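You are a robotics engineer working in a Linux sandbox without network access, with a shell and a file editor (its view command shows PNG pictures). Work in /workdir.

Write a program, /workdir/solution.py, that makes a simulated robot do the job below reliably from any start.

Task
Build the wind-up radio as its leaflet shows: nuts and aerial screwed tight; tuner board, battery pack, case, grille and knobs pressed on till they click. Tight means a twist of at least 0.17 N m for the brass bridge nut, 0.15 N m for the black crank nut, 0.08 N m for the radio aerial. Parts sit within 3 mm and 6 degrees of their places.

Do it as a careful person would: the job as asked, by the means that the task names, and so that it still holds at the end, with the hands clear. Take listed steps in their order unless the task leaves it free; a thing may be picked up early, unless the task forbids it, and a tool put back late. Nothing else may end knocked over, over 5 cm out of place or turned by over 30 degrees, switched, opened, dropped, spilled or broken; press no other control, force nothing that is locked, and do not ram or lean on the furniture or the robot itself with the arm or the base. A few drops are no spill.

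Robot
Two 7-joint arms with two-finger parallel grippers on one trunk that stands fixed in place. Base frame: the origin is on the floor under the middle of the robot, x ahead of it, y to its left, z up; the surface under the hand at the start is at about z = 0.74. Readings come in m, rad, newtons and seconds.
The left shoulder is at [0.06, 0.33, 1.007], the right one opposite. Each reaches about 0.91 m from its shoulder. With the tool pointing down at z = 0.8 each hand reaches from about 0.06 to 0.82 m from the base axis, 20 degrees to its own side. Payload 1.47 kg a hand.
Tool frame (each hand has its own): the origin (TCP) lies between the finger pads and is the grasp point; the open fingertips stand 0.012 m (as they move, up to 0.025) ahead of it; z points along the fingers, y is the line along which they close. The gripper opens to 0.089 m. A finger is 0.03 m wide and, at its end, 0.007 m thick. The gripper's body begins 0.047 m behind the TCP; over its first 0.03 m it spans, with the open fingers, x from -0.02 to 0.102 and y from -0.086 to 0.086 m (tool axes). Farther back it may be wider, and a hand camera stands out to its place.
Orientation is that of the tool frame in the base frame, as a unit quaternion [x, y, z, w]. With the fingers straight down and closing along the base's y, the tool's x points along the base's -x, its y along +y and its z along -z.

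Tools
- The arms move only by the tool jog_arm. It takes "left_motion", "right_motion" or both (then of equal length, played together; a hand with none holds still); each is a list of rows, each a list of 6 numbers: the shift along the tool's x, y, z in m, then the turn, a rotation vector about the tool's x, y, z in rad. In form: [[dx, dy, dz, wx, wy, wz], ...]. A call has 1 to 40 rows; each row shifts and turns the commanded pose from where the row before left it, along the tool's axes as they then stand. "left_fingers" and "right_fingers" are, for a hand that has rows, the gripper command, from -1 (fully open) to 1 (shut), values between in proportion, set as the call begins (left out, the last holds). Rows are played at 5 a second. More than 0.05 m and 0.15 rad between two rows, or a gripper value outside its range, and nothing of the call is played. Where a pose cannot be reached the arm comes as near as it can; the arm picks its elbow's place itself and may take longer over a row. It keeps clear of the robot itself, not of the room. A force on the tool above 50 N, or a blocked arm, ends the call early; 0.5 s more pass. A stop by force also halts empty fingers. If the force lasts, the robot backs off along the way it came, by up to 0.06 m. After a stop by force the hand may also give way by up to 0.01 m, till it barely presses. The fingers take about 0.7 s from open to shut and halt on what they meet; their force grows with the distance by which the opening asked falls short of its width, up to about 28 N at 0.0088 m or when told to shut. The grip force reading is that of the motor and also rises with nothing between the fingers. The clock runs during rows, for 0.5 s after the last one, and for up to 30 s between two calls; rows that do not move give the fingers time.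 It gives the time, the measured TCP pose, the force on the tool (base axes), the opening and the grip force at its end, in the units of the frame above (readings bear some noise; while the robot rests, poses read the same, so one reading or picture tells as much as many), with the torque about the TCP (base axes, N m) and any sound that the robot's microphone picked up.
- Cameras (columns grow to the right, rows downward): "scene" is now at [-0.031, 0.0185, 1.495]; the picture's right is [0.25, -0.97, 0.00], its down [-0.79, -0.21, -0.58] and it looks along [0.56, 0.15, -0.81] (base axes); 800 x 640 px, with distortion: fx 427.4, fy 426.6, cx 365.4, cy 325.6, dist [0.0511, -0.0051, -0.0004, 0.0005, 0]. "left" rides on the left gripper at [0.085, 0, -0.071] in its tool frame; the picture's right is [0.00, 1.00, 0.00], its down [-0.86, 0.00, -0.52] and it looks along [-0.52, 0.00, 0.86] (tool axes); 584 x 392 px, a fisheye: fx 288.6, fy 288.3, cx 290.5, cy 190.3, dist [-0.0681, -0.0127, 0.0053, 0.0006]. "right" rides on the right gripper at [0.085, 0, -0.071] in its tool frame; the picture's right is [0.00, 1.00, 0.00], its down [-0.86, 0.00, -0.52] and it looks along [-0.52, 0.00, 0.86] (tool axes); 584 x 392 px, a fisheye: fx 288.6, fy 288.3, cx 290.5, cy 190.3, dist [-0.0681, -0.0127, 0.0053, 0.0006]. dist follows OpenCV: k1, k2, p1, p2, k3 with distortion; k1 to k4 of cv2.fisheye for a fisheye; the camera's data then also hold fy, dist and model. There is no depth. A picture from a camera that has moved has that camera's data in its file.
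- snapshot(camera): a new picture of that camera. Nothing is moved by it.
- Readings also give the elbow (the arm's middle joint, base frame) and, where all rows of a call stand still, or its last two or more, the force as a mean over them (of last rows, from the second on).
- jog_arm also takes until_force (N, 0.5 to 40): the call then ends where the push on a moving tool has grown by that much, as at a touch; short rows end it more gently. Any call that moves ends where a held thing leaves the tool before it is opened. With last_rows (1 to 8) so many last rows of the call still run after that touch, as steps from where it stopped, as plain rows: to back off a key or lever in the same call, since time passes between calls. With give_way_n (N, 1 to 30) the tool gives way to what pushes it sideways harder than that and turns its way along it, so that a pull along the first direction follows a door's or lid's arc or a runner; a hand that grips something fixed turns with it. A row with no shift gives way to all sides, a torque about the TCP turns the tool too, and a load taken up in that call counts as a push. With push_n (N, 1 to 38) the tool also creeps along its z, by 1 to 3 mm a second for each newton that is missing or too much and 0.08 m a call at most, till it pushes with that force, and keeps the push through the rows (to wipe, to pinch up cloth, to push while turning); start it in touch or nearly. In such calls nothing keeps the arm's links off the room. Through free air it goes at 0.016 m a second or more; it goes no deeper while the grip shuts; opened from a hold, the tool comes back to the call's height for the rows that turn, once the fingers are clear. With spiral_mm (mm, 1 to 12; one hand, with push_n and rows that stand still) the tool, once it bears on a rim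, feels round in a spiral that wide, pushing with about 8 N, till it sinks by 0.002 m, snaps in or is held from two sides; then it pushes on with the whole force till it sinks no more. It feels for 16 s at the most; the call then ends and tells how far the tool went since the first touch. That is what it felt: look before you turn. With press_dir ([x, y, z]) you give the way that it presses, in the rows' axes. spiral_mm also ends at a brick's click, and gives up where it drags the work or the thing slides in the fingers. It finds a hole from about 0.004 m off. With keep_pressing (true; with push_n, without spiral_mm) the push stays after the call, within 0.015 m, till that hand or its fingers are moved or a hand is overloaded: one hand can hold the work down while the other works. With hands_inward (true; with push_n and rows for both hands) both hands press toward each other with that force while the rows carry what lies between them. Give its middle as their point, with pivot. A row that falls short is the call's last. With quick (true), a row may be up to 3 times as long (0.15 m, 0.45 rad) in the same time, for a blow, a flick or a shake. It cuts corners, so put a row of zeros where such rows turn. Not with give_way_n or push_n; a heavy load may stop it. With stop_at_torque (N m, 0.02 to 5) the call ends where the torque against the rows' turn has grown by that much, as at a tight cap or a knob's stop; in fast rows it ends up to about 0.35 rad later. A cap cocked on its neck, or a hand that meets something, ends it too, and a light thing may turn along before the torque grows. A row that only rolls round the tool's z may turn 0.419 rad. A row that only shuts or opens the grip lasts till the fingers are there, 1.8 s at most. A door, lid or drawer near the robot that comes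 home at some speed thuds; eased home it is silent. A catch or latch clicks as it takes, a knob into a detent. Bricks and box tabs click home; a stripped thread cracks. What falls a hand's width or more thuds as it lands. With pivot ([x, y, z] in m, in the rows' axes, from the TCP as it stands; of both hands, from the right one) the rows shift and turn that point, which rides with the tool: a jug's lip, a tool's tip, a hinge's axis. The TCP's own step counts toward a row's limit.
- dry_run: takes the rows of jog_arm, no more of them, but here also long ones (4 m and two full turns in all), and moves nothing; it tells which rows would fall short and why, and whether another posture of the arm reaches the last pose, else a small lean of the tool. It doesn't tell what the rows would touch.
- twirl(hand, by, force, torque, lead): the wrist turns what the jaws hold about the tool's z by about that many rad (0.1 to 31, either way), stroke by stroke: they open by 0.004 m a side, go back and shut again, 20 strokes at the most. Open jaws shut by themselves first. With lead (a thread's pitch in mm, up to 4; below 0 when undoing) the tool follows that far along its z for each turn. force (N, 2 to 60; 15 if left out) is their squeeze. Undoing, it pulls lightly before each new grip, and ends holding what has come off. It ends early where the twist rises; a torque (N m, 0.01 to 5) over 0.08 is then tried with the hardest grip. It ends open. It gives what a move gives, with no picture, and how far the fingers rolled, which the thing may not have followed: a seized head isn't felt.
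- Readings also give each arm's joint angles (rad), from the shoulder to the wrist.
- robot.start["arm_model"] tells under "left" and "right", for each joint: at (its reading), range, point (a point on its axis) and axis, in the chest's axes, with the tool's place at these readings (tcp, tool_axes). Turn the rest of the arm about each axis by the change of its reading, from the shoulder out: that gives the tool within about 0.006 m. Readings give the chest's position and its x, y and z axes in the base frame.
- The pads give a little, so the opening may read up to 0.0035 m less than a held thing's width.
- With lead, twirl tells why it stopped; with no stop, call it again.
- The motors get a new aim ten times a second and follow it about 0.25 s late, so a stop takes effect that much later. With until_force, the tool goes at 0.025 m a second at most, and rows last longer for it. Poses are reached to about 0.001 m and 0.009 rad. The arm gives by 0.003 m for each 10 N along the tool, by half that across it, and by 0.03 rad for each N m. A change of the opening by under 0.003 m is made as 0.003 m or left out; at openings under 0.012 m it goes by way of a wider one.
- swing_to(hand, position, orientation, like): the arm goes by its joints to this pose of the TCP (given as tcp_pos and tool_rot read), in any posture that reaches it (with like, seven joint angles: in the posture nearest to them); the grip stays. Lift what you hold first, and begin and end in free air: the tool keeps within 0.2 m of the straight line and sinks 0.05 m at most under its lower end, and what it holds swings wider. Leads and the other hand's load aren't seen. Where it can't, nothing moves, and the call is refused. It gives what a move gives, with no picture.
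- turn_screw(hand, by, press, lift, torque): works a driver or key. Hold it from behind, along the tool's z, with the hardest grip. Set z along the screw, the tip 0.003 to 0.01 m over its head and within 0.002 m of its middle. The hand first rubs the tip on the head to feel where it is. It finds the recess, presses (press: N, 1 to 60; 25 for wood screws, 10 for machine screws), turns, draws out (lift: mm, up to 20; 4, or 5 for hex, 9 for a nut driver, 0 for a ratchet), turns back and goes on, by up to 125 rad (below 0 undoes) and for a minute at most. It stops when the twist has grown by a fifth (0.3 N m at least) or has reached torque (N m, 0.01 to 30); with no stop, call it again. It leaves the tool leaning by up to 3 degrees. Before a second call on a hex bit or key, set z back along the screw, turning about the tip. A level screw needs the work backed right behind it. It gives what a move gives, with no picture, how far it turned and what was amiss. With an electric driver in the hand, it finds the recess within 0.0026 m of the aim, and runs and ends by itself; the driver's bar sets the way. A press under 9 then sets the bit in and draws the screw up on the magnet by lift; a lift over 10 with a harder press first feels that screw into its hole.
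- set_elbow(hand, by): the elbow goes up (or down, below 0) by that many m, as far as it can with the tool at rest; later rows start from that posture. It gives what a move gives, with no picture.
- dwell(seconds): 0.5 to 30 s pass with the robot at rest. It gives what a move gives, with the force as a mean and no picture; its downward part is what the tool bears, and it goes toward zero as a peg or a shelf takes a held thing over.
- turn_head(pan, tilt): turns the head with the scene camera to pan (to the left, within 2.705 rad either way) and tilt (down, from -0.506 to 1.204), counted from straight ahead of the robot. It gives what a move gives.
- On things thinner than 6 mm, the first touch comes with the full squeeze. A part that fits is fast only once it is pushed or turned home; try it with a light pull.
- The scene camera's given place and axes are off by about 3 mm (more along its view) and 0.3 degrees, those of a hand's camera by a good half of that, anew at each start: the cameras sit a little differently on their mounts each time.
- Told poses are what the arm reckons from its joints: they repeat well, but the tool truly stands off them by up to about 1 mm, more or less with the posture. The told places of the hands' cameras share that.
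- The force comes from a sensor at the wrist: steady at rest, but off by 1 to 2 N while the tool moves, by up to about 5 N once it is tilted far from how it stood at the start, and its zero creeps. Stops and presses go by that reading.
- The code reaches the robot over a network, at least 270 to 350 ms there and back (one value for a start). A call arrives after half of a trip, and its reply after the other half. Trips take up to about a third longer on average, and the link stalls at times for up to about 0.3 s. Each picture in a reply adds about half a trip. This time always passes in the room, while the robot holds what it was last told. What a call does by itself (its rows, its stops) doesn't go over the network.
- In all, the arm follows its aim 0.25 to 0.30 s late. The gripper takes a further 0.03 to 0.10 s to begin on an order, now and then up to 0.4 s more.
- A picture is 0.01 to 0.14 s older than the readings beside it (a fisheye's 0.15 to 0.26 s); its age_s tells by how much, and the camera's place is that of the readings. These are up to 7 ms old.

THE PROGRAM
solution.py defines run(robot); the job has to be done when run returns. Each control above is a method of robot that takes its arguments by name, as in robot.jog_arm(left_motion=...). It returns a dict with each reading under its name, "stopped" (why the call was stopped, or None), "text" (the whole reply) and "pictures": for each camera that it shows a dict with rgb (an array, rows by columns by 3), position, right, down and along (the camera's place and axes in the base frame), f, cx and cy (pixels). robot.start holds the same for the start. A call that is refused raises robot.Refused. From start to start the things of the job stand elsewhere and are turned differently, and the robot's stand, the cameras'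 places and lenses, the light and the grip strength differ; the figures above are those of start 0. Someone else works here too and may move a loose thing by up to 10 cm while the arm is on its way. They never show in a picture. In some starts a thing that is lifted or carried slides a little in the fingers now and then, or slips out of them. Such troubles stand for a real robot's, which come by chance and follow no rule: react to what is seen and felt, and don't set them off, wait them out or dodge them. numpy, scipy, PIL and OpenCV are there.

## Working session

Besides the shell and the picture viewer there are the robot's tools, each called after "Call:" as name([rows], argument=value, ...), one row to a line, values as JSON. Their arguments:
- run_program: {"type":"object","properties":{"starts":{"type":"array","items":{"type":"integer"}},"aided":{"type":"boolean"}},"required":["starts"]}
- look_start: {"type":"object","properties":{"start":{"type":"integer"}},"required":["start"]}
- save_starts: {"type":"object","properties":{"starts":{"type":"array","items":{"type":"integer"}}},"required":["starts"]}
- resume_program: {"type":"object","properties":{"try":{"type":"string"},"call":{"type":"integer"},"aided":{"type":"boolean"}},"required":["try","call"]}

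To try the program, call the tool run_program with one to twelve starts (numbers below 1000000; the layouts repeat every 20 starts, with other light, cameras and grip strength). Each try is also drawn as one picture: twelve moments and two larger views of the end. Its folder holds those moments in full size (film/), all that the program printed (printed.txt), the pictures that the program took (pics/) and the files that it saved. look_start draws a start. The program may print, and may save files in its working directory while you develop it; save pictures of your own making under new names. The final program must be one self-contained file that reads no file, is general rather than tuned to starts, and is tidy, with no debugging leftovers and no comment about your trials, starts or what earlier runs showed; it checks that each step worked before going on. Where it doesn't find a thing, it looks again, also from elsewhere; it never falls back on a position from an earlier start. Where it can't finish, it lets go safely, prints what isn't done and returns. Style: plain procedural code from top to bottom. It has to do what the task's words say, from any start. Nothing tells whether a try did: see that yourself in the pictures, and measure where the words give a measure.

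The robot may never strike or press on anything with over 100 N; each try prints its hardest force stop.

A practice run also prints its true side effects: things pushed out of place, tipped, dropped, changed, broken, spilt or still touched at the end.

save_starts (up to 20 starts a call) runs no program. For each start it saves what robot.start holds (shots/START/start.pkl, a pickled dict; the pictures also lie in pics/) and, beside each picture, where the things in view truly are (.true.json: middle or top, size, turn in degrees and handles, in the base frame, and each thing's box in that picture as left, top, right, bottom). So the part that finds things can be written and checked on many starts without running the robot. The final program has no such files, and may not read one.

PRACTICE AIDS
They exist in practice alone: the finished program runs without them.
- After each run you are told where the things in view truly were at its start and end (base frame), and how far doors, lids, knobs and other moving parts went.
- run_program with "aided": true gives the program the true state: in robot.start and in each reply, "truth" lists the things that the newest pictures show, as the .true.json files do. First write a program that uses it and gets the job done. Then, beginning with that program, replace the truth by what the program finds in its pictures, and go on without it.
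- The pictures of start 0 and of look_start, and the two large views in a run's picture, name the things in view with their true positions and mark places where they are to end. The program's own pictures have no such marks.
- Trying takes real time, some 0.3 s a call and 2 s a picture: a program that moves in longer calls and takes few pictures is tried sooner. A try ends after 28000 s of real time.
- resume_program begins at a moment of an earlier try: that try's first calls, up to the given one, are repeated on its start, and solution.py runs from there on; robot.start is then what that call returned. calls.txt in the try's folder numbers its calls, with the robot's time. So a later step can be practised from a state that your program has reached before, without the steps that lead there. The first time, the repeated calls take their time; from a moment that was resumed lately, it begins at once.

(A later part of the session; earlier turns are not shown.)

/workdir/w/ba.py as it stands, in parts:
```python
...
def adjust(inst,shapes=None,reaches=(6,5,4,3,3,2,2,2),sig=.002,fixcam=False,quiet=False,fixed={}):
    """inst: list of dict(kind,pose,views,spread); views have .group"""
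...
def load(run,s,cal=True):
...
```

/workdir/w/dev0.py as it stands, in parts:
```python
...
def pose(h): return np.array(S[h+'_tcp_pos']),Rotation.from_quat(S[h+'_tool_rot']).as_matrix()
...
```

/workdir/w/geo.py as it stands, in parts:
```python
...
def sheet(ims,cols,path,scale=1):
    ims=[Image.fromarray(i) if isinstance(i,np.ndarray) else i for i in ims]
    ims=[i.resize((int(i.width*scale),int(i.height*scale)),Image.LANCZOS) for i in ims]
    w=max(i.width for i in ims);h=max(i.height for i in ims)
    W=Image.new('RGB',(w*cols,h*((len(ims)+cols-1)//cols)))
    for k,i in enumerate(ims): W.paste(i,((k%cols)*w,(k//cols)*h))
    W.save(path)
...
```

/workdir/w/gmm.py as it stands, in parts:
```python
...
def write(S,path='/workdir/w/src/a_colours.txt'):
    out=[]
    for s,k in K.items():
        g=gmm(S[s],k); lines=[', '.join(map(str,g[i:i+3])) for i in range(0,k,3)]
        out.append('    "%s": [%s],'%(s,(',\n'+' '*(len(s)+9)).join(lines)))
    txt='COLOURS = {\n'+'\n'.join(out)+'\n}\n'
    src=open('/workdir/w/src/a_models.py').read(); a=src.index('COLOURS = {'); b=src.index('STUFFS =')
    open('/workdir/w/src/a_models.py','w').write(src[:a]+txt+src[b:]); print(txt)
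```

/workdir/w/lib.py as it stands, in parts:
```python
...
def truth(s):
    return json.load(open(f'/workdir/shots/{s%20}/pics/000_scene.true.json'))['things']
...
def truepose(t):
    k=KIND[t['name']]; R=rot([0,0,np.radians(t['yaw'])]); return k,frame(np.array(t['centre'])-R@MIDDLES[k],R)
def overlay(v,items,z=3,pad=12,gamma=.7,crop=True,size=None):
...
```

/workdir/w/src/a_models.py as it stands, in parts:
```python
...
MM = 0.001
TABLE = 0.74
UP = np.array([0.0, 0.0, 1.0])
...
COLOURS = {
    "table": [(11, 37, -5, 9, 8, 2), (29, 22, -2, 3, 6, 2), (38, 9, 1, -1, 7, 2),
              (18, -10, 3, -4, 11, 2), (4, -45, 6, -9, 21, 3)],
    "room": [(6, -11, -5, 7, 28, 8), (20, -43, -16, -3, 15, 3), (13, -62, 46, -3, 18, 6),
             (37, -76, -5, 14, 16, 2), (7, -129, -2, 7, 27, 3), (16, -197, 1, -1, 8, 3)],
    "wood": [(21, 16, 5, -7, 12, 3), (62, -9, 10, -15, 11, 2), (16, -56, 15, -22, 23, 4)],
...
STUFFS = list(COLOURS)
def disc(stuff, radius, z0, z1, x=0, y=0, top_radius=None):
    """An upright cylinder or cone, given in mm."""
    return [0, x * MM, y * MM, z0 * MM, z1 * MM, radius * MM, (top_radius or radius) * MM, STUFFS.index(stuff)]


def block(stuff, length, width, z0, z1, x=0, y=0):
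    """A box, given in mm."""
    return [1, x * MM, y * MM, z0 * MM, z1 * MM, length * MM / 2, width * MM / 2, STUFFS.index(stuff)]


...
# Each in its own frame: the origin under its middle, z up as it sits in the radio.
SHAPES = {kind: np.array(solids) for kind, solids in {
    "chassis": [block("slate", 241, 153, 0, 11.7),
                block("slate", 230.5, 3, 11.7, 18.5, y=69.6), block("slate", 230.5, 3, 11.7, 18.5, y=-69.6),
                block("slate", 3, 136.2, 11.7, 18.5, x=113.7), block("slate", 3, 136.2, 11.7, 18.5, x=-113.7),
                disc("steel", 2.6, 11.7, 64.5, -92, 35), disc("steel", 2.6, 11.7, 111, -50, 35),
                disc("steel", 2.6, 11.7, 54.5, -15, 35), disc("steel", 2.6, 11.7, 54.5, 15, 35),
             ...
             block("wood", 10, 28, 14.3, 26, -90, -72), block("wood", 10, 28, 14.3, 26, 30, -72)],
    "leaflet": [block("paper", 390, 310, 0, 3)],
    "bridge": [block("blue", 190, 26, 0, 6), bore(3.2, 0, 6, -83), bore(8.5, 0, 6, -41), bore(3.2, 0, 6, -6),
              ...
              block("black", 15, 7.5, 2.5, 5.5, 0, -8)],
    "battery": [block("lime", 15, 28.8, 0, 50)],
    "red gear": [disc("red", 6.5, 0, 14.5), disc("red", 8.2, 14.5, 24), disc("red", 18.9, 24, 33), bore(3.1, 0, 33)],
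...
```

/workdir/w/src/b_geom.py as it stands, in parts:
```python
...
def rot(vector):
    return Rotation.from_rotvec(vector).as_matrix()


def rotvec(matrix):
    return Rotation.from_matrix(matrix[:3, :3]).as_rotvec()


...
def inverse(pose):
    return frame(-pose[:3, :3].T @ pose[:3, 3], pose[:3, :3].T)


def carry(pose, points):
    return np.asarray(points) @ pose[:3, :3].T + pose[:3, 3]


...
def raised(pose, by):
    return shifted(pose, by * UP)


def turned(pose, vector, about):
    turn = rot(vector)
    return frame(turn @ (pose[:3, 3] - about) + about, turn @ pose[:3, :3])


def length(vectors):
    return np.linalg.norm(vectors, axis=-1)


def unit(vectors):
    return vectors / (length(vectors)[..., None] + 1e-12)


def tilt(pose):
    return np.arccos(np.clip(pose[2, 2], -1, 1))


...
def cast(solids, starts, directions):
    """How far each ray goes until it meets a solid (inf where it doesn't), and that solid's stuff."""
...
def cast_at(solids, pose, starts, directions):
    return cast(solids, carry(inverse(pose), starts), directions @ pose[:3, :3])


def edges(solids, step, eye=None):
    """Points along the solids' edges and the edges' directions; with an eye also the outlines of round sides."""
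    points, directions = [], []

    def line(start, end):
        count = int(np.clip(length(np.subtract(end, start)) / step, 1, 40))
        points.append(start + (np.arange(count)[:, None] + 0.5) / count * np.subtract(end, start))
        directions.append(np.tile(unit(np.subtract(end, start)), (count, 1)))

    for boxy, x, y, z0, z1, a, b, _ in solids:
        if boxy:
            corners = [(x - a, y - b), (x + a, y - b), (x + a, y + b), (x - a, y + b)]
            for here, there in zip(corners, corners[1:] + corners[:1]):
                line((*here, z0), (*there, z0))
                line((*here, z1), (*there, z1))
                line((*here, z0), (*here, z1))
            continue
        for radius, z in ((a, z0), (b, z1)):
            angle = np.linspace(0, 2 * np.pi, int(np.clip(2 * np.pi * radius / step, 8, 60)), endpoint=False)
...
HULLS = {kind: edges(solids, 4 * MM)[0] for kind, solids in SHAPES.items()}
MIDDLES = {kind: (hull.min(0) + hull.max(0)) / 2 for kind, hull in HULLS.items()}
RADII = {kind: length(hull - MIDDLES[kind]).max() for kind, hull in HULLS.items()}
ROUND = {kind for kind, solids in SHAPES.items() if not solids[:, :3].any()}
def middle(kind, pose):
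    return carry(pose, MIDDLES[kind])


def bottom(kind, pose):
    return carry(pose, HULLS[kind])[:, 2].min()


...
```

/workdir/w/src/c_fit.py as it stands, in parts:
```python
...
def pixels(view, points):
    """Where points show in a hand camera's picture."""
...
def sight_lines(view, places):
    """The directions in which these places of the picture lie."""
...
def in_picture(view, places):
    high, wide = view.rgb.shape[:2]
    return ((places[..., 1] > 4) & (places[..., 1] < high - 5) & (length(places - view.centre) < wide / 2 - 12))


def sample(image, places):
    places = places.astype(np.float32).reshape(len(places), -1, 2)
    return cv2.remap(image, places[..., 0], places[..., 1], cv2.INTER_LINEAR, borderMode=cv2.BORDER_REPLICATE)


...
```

```bash
cd /workdir/w; python - <<'EOF'
s=open('/workdir/w/src/a_models.py').read()
s=s.replace('''"battery": [block("lime", 15, 28.8, 0, 50)],''','''"battery": [block("lime", 15, 28.6, 0.3, 50), disc("steel", 3.2, 0, 1, y=-7.5), disc("steel", 3.2, 0, 1, y=7.5)],''')
s=s.replace('SHAPES = {kind: np.array(solids) for','SHAPES = {kind: np.array(solids, np.float32) for')
open('/workdir/w/src/a_models.py','w').write(s)
s=open('/workdir/w/src/b_geom.py').read()
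s=s.replace("    for boxy, x, y, z0, z1, a, b, _ in solids:\n","    for boxy, x, y, z0, z1, a, b, _ in solids.astype(float):\n")
open('/workdir/w/src/b_geom.py','w').write(s)
EOF
cat > src/d_find.py <<'EOF'


# ---------------------------------------------------------------------------------------------------- finding

CELL = 2 * MM
CORNER = np.array([-0.1, -0.9])
GROUND = np.stack(np.meshgrid(np.arange(620), np.arange(1000), indexing="ij"), -1) * CELL + CORNER
FURNISHINGS = ("chassis", "case", "rack", "leaflet")
LEAFLET_LEAN = 1.02


def cells(points):
    index = np.rint((points[..., :2] - CORNER) / CELL).astype(int)
    return np.clip(index[..., 0], 0, GROUND.shape[0] - 1), np.clip(index[..., 1], 0, GROUND.shape[1] - 1)


def shades(view):
    """Brightness, redness and blueness of the view's rays, as logarithms beside those of the bare table."""
    rgb = cv2.GaussianBlur(view.rgb, (0, 0), 0.8)[::2, ::2].reshape(-1, 3)
    mix = np.array([[1 / 3, 1 / 3, 1 / 3], [1, -1, 0], [0, -1, 1]], np.float32).T
    bare = np.log(rgb[(view.stuff == STUFFS.index("table")) & (view.depth > 0)][::3] + 0.02)
    table = np.log([0.66, 0.58, 0.44])
    for spread in np.linspace([0.3, 0.12, 0.15], [0.2, 0.04, 0.05], 6):
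        weight = np.exp(-0.5 * length((bare - table) @ mix / spread) ** 2)
        table = (weight @ bare + table) / (weight.sum() + 1)
    return np.log(rgb / (np.exp(table) - 0.02).astype(np.float32) + 0.12) @ mix


def colour_odds(shade):
    """For each shade and each stuff, the logarithm of how well they go together."""
    odds = []
    for rows in COLOURS.values():
        rows = np.array(rows, np.float32) / 100
        spread = rows[:, [4, 5, 5]]
        apart = sum(((shade[:, i, None] - rows[:, i + 1]) / spread[:, i]) ** 2 for i in range(3))
        odds.append((1 + apart / 8) ** -5.5 @ (rows[:, 0] / spread.prod(1)))
    return np.log(np.stack(odds, 1) + 1)


def paint(view, kind, pose):
    """Notes in the view which of its rays this thing accounts for."""
    way = middle(kind, pose) - view.eye
    cone = np.sqrt(1 - (RADII[kind] / length(way)) ** 2) if length(way) > RADII[kind] else -1
    rays = np.flatnonzero((view.lines @ unit(way) > cone) & (view.depth > 0))
    distance, stuff = cast_at(SHAPES[kind], pose, view.eye, view.lines[rays])
    front = distance < view.depth[rays]
    view.depth[rays[front]] = 0 if kind == "leaflet" else distance[front]
    view.stuff[rays[front]] = stuff[front]


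def study(view, table, things):
    """Casts a ray through every second pixel, and notes what is known to lie there and what the colour says."""
    places = np.stack(np.meshgrid(np.arange(0.0, view.rgb.shape[1], 2), np.arange(0.0, view.rgb.shape[0], 2)), -1)
    view.size, places = places.shape[:2], places.reshape(-1, 2)
    view.lines = sight_lines(view, places).astype(np.float32)
    view.depth = (TABLE - 5 * MM - view.eye[2]) / np.minimum(view.lines[:, 2], -0.01)
    on_table = table[cells(view.eye + view.lines * view.depth[:, None])]
    view.stuff = np.where(on_table, STUFFS.index("table"), STUFFS.index("room"))
    view.depth[~on_table] = 1
    hidden = np.isfinite(cast_at(*view.screens[0], view.eye, view.lines)[0]).astype(np.uint8)
    hidden = cv2.dilate(hidden.reshape(view.size), np.ones((3, 3))).ravel()
    view.depth[(hidden > 0) | ~in_picture(view, places)] = 0
    for thing in things:
        paint(view, thing.kind, thing.pose)
    if not hasattr(view, "odds"):
        view.odds = colour_odds(shades(view))


def gains(view, rays=slice(None)):
    """How much better each stuff would explain these rays' colours than what is known to lie there."""
    odds = view.odds[rays]
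    return np.clip(odds - np.take_along_axis(odds, view.stuff[rays, None], 1), -3, 3)


def from_above(views, values, height):
    """The mean of the views' values (one for each ray) over every second cell of the ground."""
    total = weight = 1e-9
    for view, value in zip(views, values):
        if getattr(view, "height", None) != height:
            points = np.insert(GROUND[::2, ::2], 2, TABLE + height, -1)
            view.height, view.ground = height, pixels(view, points) / 2
            view.nearness = in_picture(view, 2 * view.ground) / length(points - view.eye) ** 4
        seen = (view.depth > 0).astype(np.float32)
        both = sample(np.stack([seen * value, seen], 1).reshape(*view.size, 2).astype(np.float32), view.ground)
        total, weight = total + both[..., 0] * view.nearness, weight + both[..., 1] * view.nearness
    return total / (weight + 1)


def find_table(views):
    """The cells of the ground that the table top covers."""
    for view in views:
        study(view, (GROUND[..., 0] > 0.25) & (length(GROUND) < 0.9), [])
    likeness = [view.odds[:, STUFFS.index("table")] - view.odds[:, STUFFS.index("room")] for view in views]
    top = cv2.morphologyEx(np.uint8(from_above(views, likeness, 0) > 1), cv2.MORPH_OPEN, np.ones((7, 7)))
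    outline = max(cv2.findContours(top, cv2.RETR_EXTERNAL, cv2.CHAIN_APPROX_NONE)[0], key=cv2.contourArea)
    return cv2.fillConvexPoly(np.zeros(GROUND.shape[:2], np.uint8), 2 * cv2.convexHull(outline), 1) > 0


def likely_places(kind, views, allowed, count):
    """The places on the ground where most unexplained colour of this kind of thing shows."""
    stuffs = [i for i in np.unique(SHAPES[kind][:, 7]).astype(int) if STUFFS[i] != "hole"]
    stuffs = stuffs[:] if kind not in FURNISHINGS else [int(SHAPES[kind][0, 7])]
    votes = from_above(views, [np.maximum(gains(view)[:, stuffs].max(1), -0.5) for view in views], 0.018)
    reach = np.sort(np.ptp(HULLS[kind], axis=0))[1] / 3
    votes = cv2.GaussianBlur(votes, (0, 0), reach / (2 * CELL)) * allowed[::2, ::2]
    places = []
    while len(places) < count and votes.max() > 0:
        places.append(GROUND[::2, ::2].reshape(-1, 2)[votes.argmax()])
        votes[length(GROUND[::2, ::2] - places[-1]) < max(2 * reach, 0.02)] = 0
    return places


def evidence(views, centre, radius, count):
    """About count rays that pass near the centre: their starts, directions, depths, gains and the areas they stand for."""
    bundles = []
    for view in views:
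        way = centre - view.eye
        rays = np.flatnonzero(view.lines @ unit(way) > length(way) / np.hypot(length(way), 1.1 * radius))
        seen = np.sum(view.depth[rays] > 0) * (2 * length(way) / view.focus[0] / radius) ** 2 / np.pi
        bundles.append((min(seen, 1) ** 2 / length(way), view, rays[view.depth[rays] > 0], length(way)))
    bundles = [bundle for bundle in sorted(bundles, key=lambda bundle: -bundle[0])[:4] if len(bundle[2])]
    columns = []
    for _, view, rays, distance in bundles:
        some = np.random.default_rng(0).permutation(rays)[:count // len(bundles)]
        area = (2 * distance / view.focus[0]) ** 2 * len(rays) / len(some) / len(bundles)
        columns.append((np.tile(view.eye, (len(some), 1)), view.lines[some], view.depth[some], gains(view, some),
                        np.full(len(some), area)))
    return [np.concatenate(column).astype(np.float32) for column in zip(*columns)]


def merits(kind, poses, rays):
    """For each pose, the gain summed over the area that the thing would cover, and that area."""
    if not rays:
        return np.zeros(len(poses)), np.zeros(len(poses))
    starts, directions, depths, gain, areas = rays
    poses = poses.astype(np.float32)
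    distance, stuff = cast(SHAPES[kind], (starts - poses[:, None, :3, 3]) @ poses[:, :3, :3], directions @ poses[:, :3, :3])
    covered = (distance < depths + 3 * MM) * areas
    return (covered * gain[np.arange(len(gain)), stuff]).sum(1), covered.sum(1)


def attitudes(kind):
    """A spread of the ways in which this kind of thing may lie."""
    if kind == "leaflet":
        return np.array([rot([0, 0, yaw - np.pi / 2]) @ rot([LEAFLET_LEAN, 0, 0]) for yaw in np.linspace(-0.4, 0.4, 9)])
    if kind in ROUND:
        tilts = [[0, angle, 0] for angle in np.radians([30, 60, 90, 120, 150])]
        ends = [np.eye(3), rot([0, np.pi, 0])] * 4
    else:
        rolls = {"tuner": [-110, 110, 180], "crank": [-90, 90, 180], "battery": [90]}.get(kind, [])
        tilts = [[angle, 0, 0] for angle in np.radians([0, *rolls])] + [[0, np.pi / 2, 0]] * (kind == "battery")
        ends = []
    yaws = np.linspace(0, 2 * np.pi, 10 if kind in ROUND else 16, endpoint=False)
    return np.array(ends + [rot([0, 0, yaw]) @ rot(tip) for tip in tilts for yaw in yaws])


def poses_at(kind, axes, places):
    """Poses with these axes, and with the middle over and the lowest point as high as these places."""
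    hull = HULLS[kind] - MIDDLES[kind]
    poses = np.tile(np.eye(4), (len(axes), 1, 1))
    poses[:, :3, :3] = axes
    poses[:, :3, 3] = places - axes @ MIDDLES[kind] - np.outer((axes[:, 2] @ hull.T).min(1), UP)
    return poses


def search(kind, views, place):
    """The few poses that suit the colours best for a thing that lies about here, by trial and selection."""
    random = np.random.default_rng(1)
    slim = np.ptp(HULLS[kind], axis=0).max() > 0.06
    rays = evidence(views, place + UP * min(RADII[kind], 0.03) * 0.6, 1.25 * RADII[kind] + 6 * MM, 1400 if slim else 700)
    axes = attitudes(kind)
    places = np.tile(place, (len(axes), 1))
    loose = kind not in FURNISHINGS
    for size, keep in zip((1, 0.8, 0.6, 0.45, 0.3, 0.2, 0.12), (32, 16, 10, 6, 4, 3, 3)):
        brood = (len(axes), max((150 if loose else 70) // len(axes), 3))
        scatter = size * random.normal(size=(6, *brood)) * (np.arange(brood[1]) > 0)
        scatter[[2, 3, 4]] *= loose * (size < 1) * (random.random(brood) < 0.5)
        moves = scatter[:3].transpose(1, 2, 0) * [0.25 * RADII[kind], 0.25 * RADII[kind], 6 * MM]
        turns = scatter[3:].transpose(1, 2, 0) * [0.3, 0.3, 0.25]
        axes = (rot(turns.reshape(-1, 3)).reshape(*brood, 3, 3) @ axes[:, None]).reshape(-1, 3, 3)
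        places = (places[:, None] + moves).reshape(-1, 3)
        merit = merits(kind, poses_at(kind, axes, places), rays)[0].reshape(brood)
        best = (merit.argmax(1) + np.arange(brood[0]) * brood[1])[np.argsort(-merit.max(1))[:keep]]
        axes, places = axes[best], places[best]
    return poses_at(kind, axes, places), merit.max()
EOF
cat > t6.py <<'EOF'
from ba import *
ims=[]
for s in map(int,sys.argv[1:]):
    V=[v for v in load('005',s) if v.tag=='survey']; t0=time.time()
    table=find_table(V); print('table',GROUND[table].min(0),GROUND[table].max(0),time.time()-t0)
    for v in V: study(v,table,[])
    allowed=cv2.dilate(np.uint8(table),np.ones((21,21)))*(GROUND[...,0]<.95); T=[(truepose(t)[0],t) for t in truth(s)]; found=[]
    for k in ['case','chassis','rack','leaflet','bridge','tuner','battery','red gear','knob','knob','crank','speaker','drum','grille','cream gear','dynamo','brass nut','brass nut','spacer','spacer','black nut','aerial']:
        t0=time.time(); R=[]
        for p in likely_places(k,V,allowed,3):
            fl=.74
            for kk,P in found:
                if kk=='rack' and (abs(carry(inverse(P),[*p,.74])[:2])<[.135,.09]).all(): fl=.754
            R.append(search(k,V,np.array([*p,fl])))
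        R.sort(key=lambda r:-r[1]); P=R[0][0][0]; found.append((k,P))
        m,a=merits(k,P[None],evidence(V,middle(k,P),RADII[k],3000))
        for v in V: paint(v,k,P)
        ts=[t for kk,t in T if kk==k]; e=''
        if ts: t=min(ts,key=lambda t:length(middle(k,P)-t['centre'])); e=(middle(k,P)-t['centre'])*1e3,t['tilt']
        print(k,[round(r[1]*1e6) for r in R],'q %.2f'%(m/a)[0],'tilt %d'%np.degrees(tilt(P)),*e,'%.1fs'%(time.time()-t0))
    ims+=[overlay(V[i],[(SHAPES[k],P) for k,P in found],z=1.5,crop=False)[:500] for i in (2,6)]
sheet(ims,2,'a.png')
EOF
python t6.py 0
```

```text
table [ 0.28 -0.42] [0.98 0.92] 1.1184954643249512
case [94313, 82055, 54482] q 2.65 tilt 0 [-0.41  1.23  0.03] 0 1.5s
chassis [76782, 73029, 72954] q 2.75 tilt 0 [ 0.9   2.89 -0.5 ] 0 2.5s
rack [62166, 56082, 50991] q 1.76 tilt 0 1.2s
leaflet [193011, 185044, 111050] q 2.45 tilt 58 0.2s
bridge [10577, 10157, 9815] q 2.19 tilt 10 [-0.98 -1.26  3.05] 0 1.8s
tuner [1476, 1449, 1449] q 0.83 tilt 17 [ 264.25 -235.47   39.81] 109 1.8s
battery [149, 73, -8] q -0.13 tilt 138 [ 194.72 -777.88   22.15] 90 0.4s
red gear [2876, 2787, 2637] q 2.62 tilt 1 [ 0.31  0.2  -0.3 ] 0 0.5s
knob [1112, 1101, 918] q 2.38 tilt 0 0.4s
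knob [1101, 867, 101] q 2.29 tilt 46 0.3s
crank [1177, 463, 394] q 1.36 tilt 32 [ 296.21 -555.25   26.2 ] 0 1.2s
speaker [3148, 3067, 2509] q 2.01 tilt 143 [284.   299.86  11.01] 0 0.4s
drum [4724, 3811, 2063] q 1.98 tilt 129 [129.43 130.82  -2.3 ] 0 0.6s
grille [5550, 3946, 1159] q 2.40 tilt 21 [ 1.12 -0.99 10.52] 0 0.3s
cream gear [4363, 2071, 1423] q 2.90 tilt 8 [-0.4   2.07  4.82] 0 0.4s
dynamo [2026, 2005, 1532] q 2.17 tilt 23 [187.38 193.37   4.65] 128 0.5s
brass nut [1287, 842, 684] q 2.78 tilt 8 [-1.15  1.33  2.65] 0 0.4s
brass nut [842, 684, 612] q 2.37 tilt 1 [-23.06 173.64  -0.04] 0 0.3s
spacer [1559, 1386, 559] q 2.80 tilt 32 [568.41 107.02  10.63] 0 0.2s
spacer [1386, 904, 559] q 2.46 tilt 140 [423.88 -50.75   6.72] 0 0.3s
black nut [1271, 1251, 630] q 2.17 tilt 20 0.3s
aerial [999, 975, 384] q 0.74 tilt 32 1.3s
```

View /workdir/w/a.png

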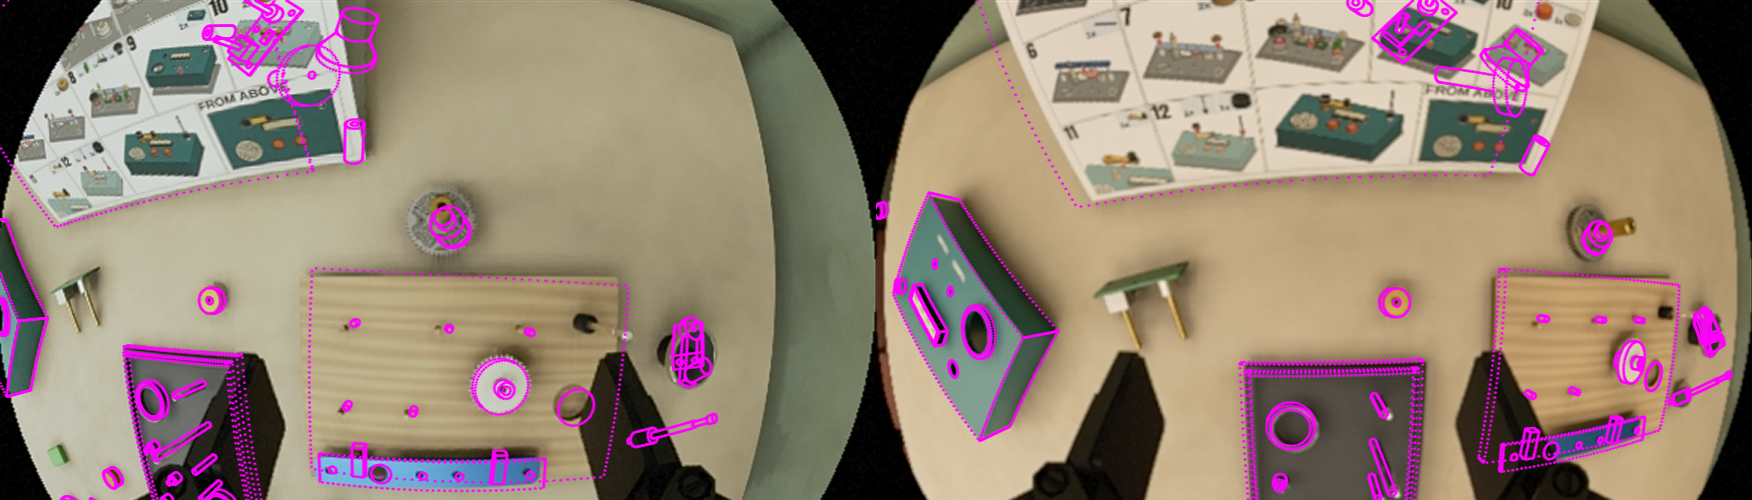

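```bash
cd /workdir/w; python - <<'EOF'
s=open('/workdir/w/src/d_find.py').read()
s=s.replace('''    return np.log(np.stack(odds, 1) + 1)
''','''    return np.stack(odds, 1) + 1
''').replace('"""For each shade and each stuff, the logarithm of how well they go together."""','"""For each shade and each stuff, how well they go together."""')
s=s.replace('''    """How much better each stuff would explain these rays' colours than what is known to lie there."""
    odds = view.odds[rays]
    return np.clip(odds - np.take_along_axis(odds, view.stuff[rays, None], 1), -3, 3)
''','''    """How much better each stuff would explain these rays' colours than what is known to lie there, or anything."""
    odds = view.odds[rays]
    others = np.take_along_axis(odds, view.stuff[rays, None], 1) + 0.5 * odds.mean(1, keepdims=True)
    return np.clip(np.log(odds / others), -2.5, 2.5)
''')
s=s.replace('''likeness = [view.odds[:, STUFFS.index("table")] - view.odds[:, STUFFS.index("room")] for view in views]''','''likeness = [np.log(view.odds[:, STUFFS.index("table")] / view.odds[:, STUFFS.index("room")]) for view in views]''')
s=s.replace('''    stuffs = [i for i in np.unique(SHAPES[kind][:, 7]).astype(int) if STUFFS[i] != "hole"]
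    stuffs = stuffs[:] if kind not in FURNISHINGS else [int(SHAPES[kind][0, 7])]
''','''    stuffs = [STUFFS.index(stuff) for stuff in TELLTALES.get(kind, [STUFFS[int(SHAPES[kind][0, 7])]])]
''').replace('LEAFLET_LEAN = 1.02\n','''LEAFLET_LEAN = 1.02
TELLTALES = {"drum": ["grey", "brass"], "speaker": ["black", "steel"], "dynamo": ["black", "steel", "brass"],
             "aerial": ["black"]}
''')
open('/workdir/w/src/d_find.py','w').write(s)
EOF
cat > t7.py <<'EOF'
from ba import *
inst=[];ims=[]
for s in (0,1,2,4,8,13,15,18):
    A=load('005',s); V=[v for v in A if v.tag=='survey']; table=find_table(V)
    for v in V: study(v,table,[])
    k='leaflet'; R=[search(k,V,np.array([*p,.74])) for p in likely_places(k,V,table,2)]; R.sort(key=lambda r:-r[1]); P=R[0][0][0]
    sp_=np.array([.02,.02,.003,.03,.03,.1]); vs=[v for v in A if v.hand=='left' or v.tag=='survey']
    Q,q=fit(SHAPES[k],P,vs,sp_,reaches=(30,20,14,10,6,4,3)); print(s,q,Q[:3,3],np.degrees(tilt(Q)),(Q-P)[:3,3]*1e3)
    inst.append(dict(kind=k,pose=Q,views=vs,spread=sp_))
S,c=adjust(inst,reaches=(10,8,6,4,3,3),fixcam=[.1]*3+[.3]*3,sig=.01)
for i in inst: print(np.degrees(tilt(i['pose'])).round(1),carry(i['pose'],edges(S[k],.01)[0])[:,2].min().round(4),carry(i['pose'],[0,-S[k][0,6],0]),np.degrees(np.arctan2(i['pose'][1,0],i['pose'][0,0])).round())
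sheet([overlay(i['views'][j],[(S[k],i['pose'])],z=1,crop=False) for i in inst[:2] for j in (6,9,10)],3,'a.png')
EOF
python t7.py | grep -v inliers
```

```text
0 0.7130376443856727 [0.82 0.26 0.87] 58.628099201140614 [-5.03 -7.02  2.66]
1 0.4385438614402008 [ 0.82 -0.05  0.87] 59.830115631627436 [ 1.97  2.84 -4.66]
2 0.5276436532186645 [0.84 0.22 0.87] 58.17065766853853 [0.17 0.07 2.3 ]
4 0.3249869522063869 [0.89 0.16 0.88] 56.66093375897117 [-1.45 -4.23  5.75]
8 0.41742558366794474 [0.87 0.15 0.87] 59.20407090293345 [-13.47 -19.38  -5.31]
13 0.3677954291441539 [0.83 0.18 0.88] 56.197733334906836 [ 4.81 -1.47  6.29]
15 0.4679278080773532 [0.83 0.19 0.87] 58.85217717982613 [3.37 5.32 1.42]
18 0.7758748168132439 [0.82 0.   0.88] 59.08862467075592 [-2.42 -5.93  4.34]
leaflet a195>200.2  b155>151.9?  z3>0.5
60.1 0.745 [0.74 0.25 0.75] -86.0
60.2 0.7334 [ 0.74 -0.04  0.74] -92.0
59.9 0.7452 [0.76 0.22 0.75] -90.0
57.2 0.7405 [0.81 0.15 0.75] -91.0
60.1 0.7274 [0.78 0.14 0.74] -87.0
54.3 0.746 [0.74 0.19 0.75] -92.0
58.1 0.7421 [0.75 0.2  0.74] -95.0
60.2 0.7447 [ 0.74 -0.    0.75] -89.0
```

View /workdir/w/a.png

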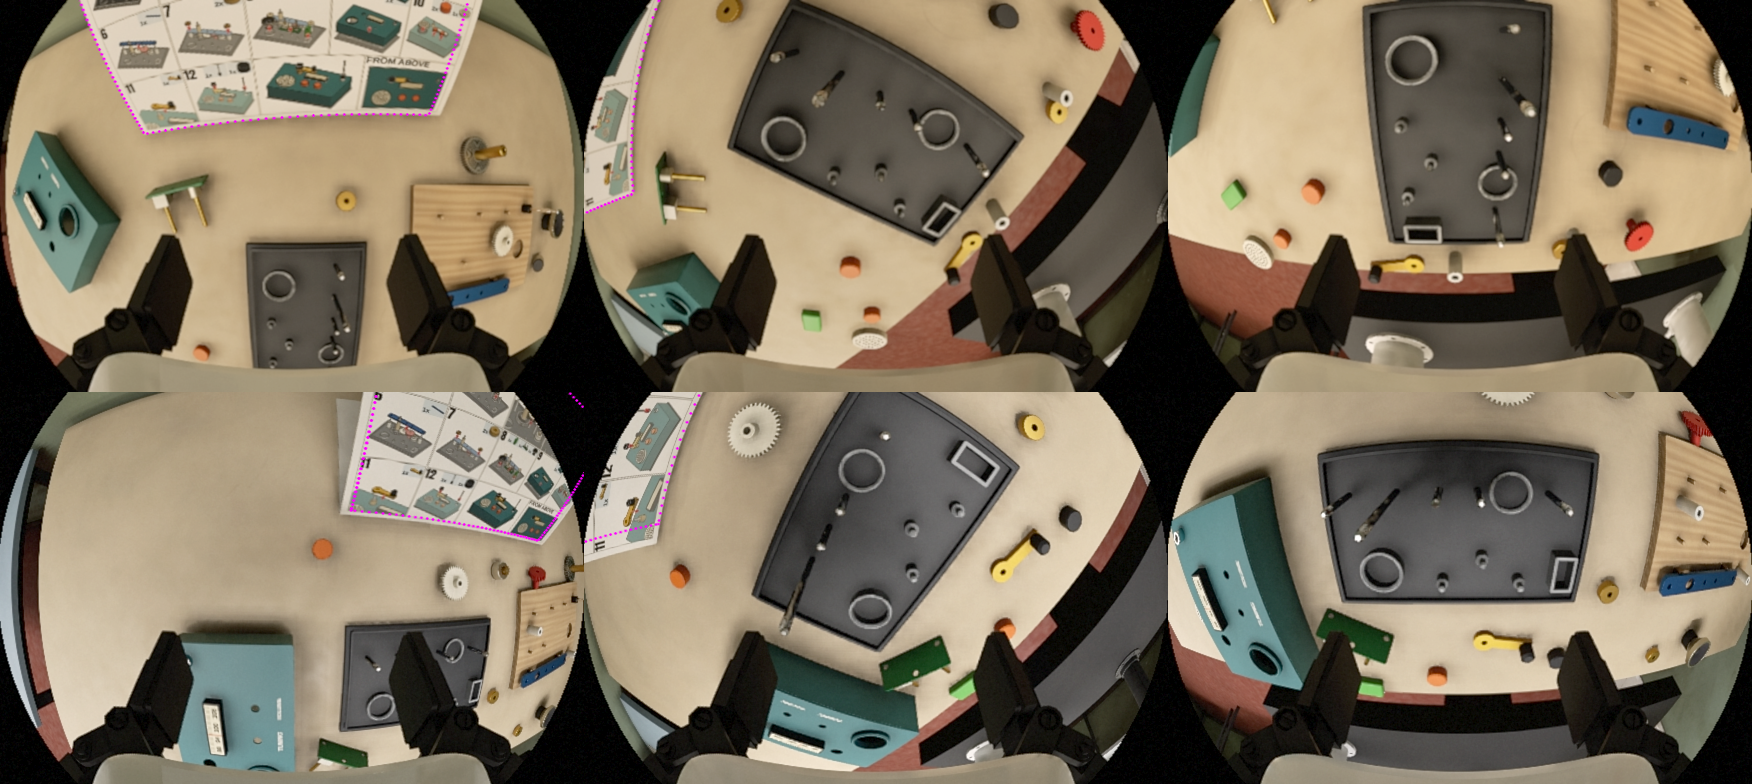

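```bash
cd /workdir/w; python - <<'EOF'
s=open('/workdir/w/src/a_models.py').read()
s=s.replace('block("paper", 390, 310, 0, 3)','block("paper", 424, 320, 0, 3)')
open('/workdir/w/src/a_models.py','w').write(s)
s=open('/workdir/w/src/d_find.py').read()
s=s.replace("LEAFLET_LEAN = 1.02","LEAFLET_LEAN = np.radians(60)")
s=s.replace('''    hidden = np.isfinite(cast_at(*view.screens[0], view.eye, view.lines)[0]).astype(np.uint8)
    hidden = cv2.dilate(hidden.reshape(view.size), np.ones((3, 3))).ravel()
    view.depth[(hidden > 0) | ~in_picture(view, places)] = 0
''','''    view.depth[~in_picture(view, places)] = 0
    for screen in view.screens:
        blank(view, np.isfinite(cast_at(*screen, view.eye, view.lines)[0]), 3)
''')
s=s.replace('''def paint(view, kind, pose):
    """Notes in the view which of its rays this thing accounts for."""
''','''def blank(view, rays, spread):
    view.depth[cv2.dilate(np.uint8(rays).reshape(view.size), np.ones((spread, spread))).ravel() > 0] = 0


def paint(view, kind, pose):
    """Notes in the view which of its rays this thing accounts for. The leaflet's pictures count for nothing."""
    if kind == "leaflet":
        return blank(view, np.isfinite(cast_at(SHAPES[kind], pose, view.eye, view.lines)[0]), 9)
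''').replace('''= 0 if kind == "leaflet" else distance[front]''','= distance[front]')
s+='''

def heights(things, margin=0):
    """How high each cell of the ground is built up."""
    top = np.full(GROUND.shape[:2], TABLE, np.float32)
    for thing in things:
        (left, right), (low, high) = cells(np.percentile(carry(thing.pose, HULLS[thing.kind]), [0, 100], axis=0))
        patch = np.s_[max(left - 1, 0):right + 2, max(low - 1, 0):high + 2]
        drop = cast_at(SHAPES[thing.kind], thing.pose, np.insert(GROUND[patch], 2, 1.5, -1), -UP)[0]
        top[patch] = np.maximum(top[patch], 1.5 - drop)
        points = carry(thing.pose, HULLS[thing.kind])
        np.maximum.at(top, cells(points), points[:, 2].astype(np.float32))
    return widened(top, margin)


def widened(field, margin):
    size = 2 * int(round(margin / CELL)) + 1
    return cv2.dilate(field, cv2.getStructuringElement(cv2.MORPH_ELLIPSE, (size, size)))


def levelled(kind, pose):
    """The pose set straight, if it is nearly flat on a face or lies nearly level on a straight side."""
    up = pose[2, :3]
    level = np.where(np.abs(up) > 0.985, np.sign(up), 0)
    if kind in ROUND and not level[2]:
        level = unit(up * [1, 1, 0]) * (abs(up[2]) < 0.14 and kind in ("spacer", "dynamo", "knob", "black nut"))
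    if not level.any():
        return None
    return turned(pose, np.cross(pose[:3, :3] @ level, UP), middle(kind, pose))


def refine(kind, pose, views, others, floors):
    """Fits a roughly known pose to the edges, and settles it on a floor where that fits as well. Gives its merit too."""
    centre = middle(kind, pose)
    views = sorted((view for view in views if in_picture(view, pixels(view, centre))),
                   key=lambda view: length(view.eye - centre))[:5]
    screens = [(SHAPES[other.kind], other.pose) for other in others
               if length(middle(other.kind, other.pose) - centre) < RADII[other.kind] + RADII[kind] + 0.05]
    flat = np.array([8 * MM, 8 * MM, 0.5 * MM, 1e-4, 1e-4, 0.1])
    if kind == "leaflet":
        return pose, merits(kind, pose[None], evidence(views, centre, RADII[kind], 3000))[0][0]
    if kind in FURNISHINGS:
        tries = [fit(SHAPES[kind], start, views, flat, screens, reaches=(12, 8, 6, 4, 3, 2))
                 for start in (pose, turned(pose, np.pi * UP, centre))]
    else:
        tries = [fit(SHAPES[kind], pose, views, np.array([5 * MM] * 3 + [0.2] * 3), screens, reaches=(5, 4, 3, 2, 2))]
        level = levelled(kind, tries[0][0])
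        if level is not None:
            floor = min(floors, key=lambda floor: abs(floor - bottom(kind, level)))
            if abs(floor - bottom(kind, level)) < 5 * MM:
                tries.append(fit(SHAPES[kind], raised(level, floor - bottom(kind, level)), views, flat, screens,
                                 reaches=(3, 2, 2)))
    poses, shares = map(np.array, zip(*tries))
    merit = merits(kind, poses, evidence(views, centre, RADII[kind] + 5 * MM, 4000))[0] * (0.5 + shares)
    if kind not in FURNISHINGS:
        merit[1:] *= 1.15
    return poses[merit.argmax()], merit.max()
'''
open('/workdir/w/src/d_find.py','w').write(s)
EOF
cat > t6.py <<'EOF'
from ba import *
ims=[]
for s in map(int,sys.argv[1:]):
    V=[v for v in load('005',s) if v.tag=='survey']; t00=time.time()
    table=find_table(V)
    for v in V: study(v,table,[])
    allowed=widened(np.uint8(table),.02); T=[(truepose(t)[0],t) for t in truth(s)]; found=[]
    for k in ['case','chassis','rack','leaflet','bridge','tuner','battery','red gear','knob','knob','crank','speaker','drum','grille','cream gear','dynamo','brass nut','brass nut','spacer','spacer','black nut','aerial']:
        t0=time.time(); R=[]; H=heights([f for f in found if f.kind=='rack'])
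        for p in likely_places(k,V,allowed,2 if k in FURNISHINGS else 3):
            R.append(search(k,V,np.array([*p,H[cells(p)]])))
        R.sort(key=lambda r:-r[1]); F=[refine(k,P,V,found,[.74,.7543,.766]) for P in R[0][0][:1 if k in FURNISHINGS else 3]]; P,m0=max(F,key=lambda f:f[1]); found.append(SimpleNamespace(kind=k,pose=P))
        m,a=merits(k,P[None],evidence(V,middle(k,P),RADII[k],3000))
        for v in V: paint(v,k,P)
        if k=='leaflet': allowed*=heights(found[-1:],.02)==TABLE
        ts=[t for kk,t in T if kk==k]; e=''; bad=not ts and (tilt(P)>.01) and k!='leaflet'
        if ts: t=min(ts,key=lambda t:length(middle(k,P)-t['centre'])); e=((middle(k,P)-t['centre'])*1e3).round(),t['tilt']; bad=length(e[0])>2.5 or abs(np.degrees(tilt(P))-t['tilt'])>4 or (k not in ROUND and t['tilt']==0 and length(rotvec(P@inverse(truepose(t)[1])))>.05)
        if bad or len(sys.argv)==2: print(s,k,[round(r[1]*1e6) for r in R],'q %.2f'%(m/a)[0],'tilt %d'%np.degrees(tilt(P)),*e,'%.1fs'%(time.time()-t0),'BAD'*bool(bad))
    print(s,'took',time.time()-t00); pickle.dump(found,open(f'/tmp/found{s}.pkl','wb'))
    ims+=[overlay(V[i],[(SHAPES[f.kind],f.pose) for f in found],z=1.5,crop=False)[:500] for i in (2,6)]
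sheet(ims[:4],2,'a.png')
EOF
export OMP_NUM_THREADS=1; python t6.py 0
```

```text
0 case [72287, 62479] q 2.04 tilt 0 [-1.  1. -0.] 0 1.4s 
0 chassis [54187, 45855] q 1.97 tilt 0 [-0.  1. -0.] 0 2.3s 
0 rack [40082, 34523] q 1.36 tilt 0 1.0s 
0 leaflet [141315, 135570] q 1.70 tilt 60 0.2s 
0 bridge [9492, 8543, 7171] q 1.57 tilt 0 [0. 1. 0.] 0 2.0s BAD
0 tuner [0, 0, 0] q nan tilt 0 [298.  13.  22.] 109 0.1s BAD
0 battery [1995, 1807, 1661] q 1.78 tilt 89 [-0.  1.  1.] 90 0.6s 
0 red gear [2316, 2183, 2033] q 2.07 tilt 0 [-0.  2. -0.] 0 0.7s 
0 knob [860, 820, 715] q 1.69 tilt 0 0.5s 
0 knob [820, 608, 0] q 1.53 tilt 20 0.3s BAD
0 crank [963, 797, -770] q 1.44 tilt 0 [ 1.  0. -0.] 0 1.5s 
0 speaker [1728, 1538, 1383] q 1.27 tilt 127 [364. 410.   0.] 0 0.4s BAD
0 drum [1621, 1461, 948] q 1.19 tilt 118 [178. 116. -13.] 0 0.8s BAD
0 grille [3389, 976, 911] q 1.54 tilt 0 [-1.  1. -1.] 0 0.5s 
0 cream gear [3136, 725, 355] q 2.10 tilt 0 [0. 1. 0.] 0 0.7s 
0 dynamo [1227, 1219, 763] q 1.89 tilt 142 [475. 309.  -8.] 128 0.3s BAD
0 brass nut [965, 431, 390] q 1.97 tilt 0 [-0.  2.  0.] 0 0.6s 
0 brass nut [431, 390, -18] q 1.05 tilt 93 [  67. -208.   21.] 0 0.6s BAD
0 spacer [695, 666, 358] q 1.76 tilt 66 [499. -47.  -7.] 0 0.4s BAD
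0 spacer [862, 666, 358] q 1.38 tilt 90 [ 344. -123.   -9.] 0 0.5s BAD
0 black nut [1289, 1261, 1228] q 2.18 tilt 105 0.2s BAD
0 aerial [422, 370, 191] q 0.78 tilt 121 0.8s BAD
0 took 17.673102378845215/workdir/w/t6.py:18: RuntimeWarning: invalid value encountered in divide
  if bad or len(sys.argv)==2: print(s,k,[round(r[1]*1e6) for r in R],'q %.2f'%(m/a)[0],'tilt %d'%np.degrees(tilt(P)),*e,'%.1fs'%(time.time()-t0),'BAD'*bool(bad))
```

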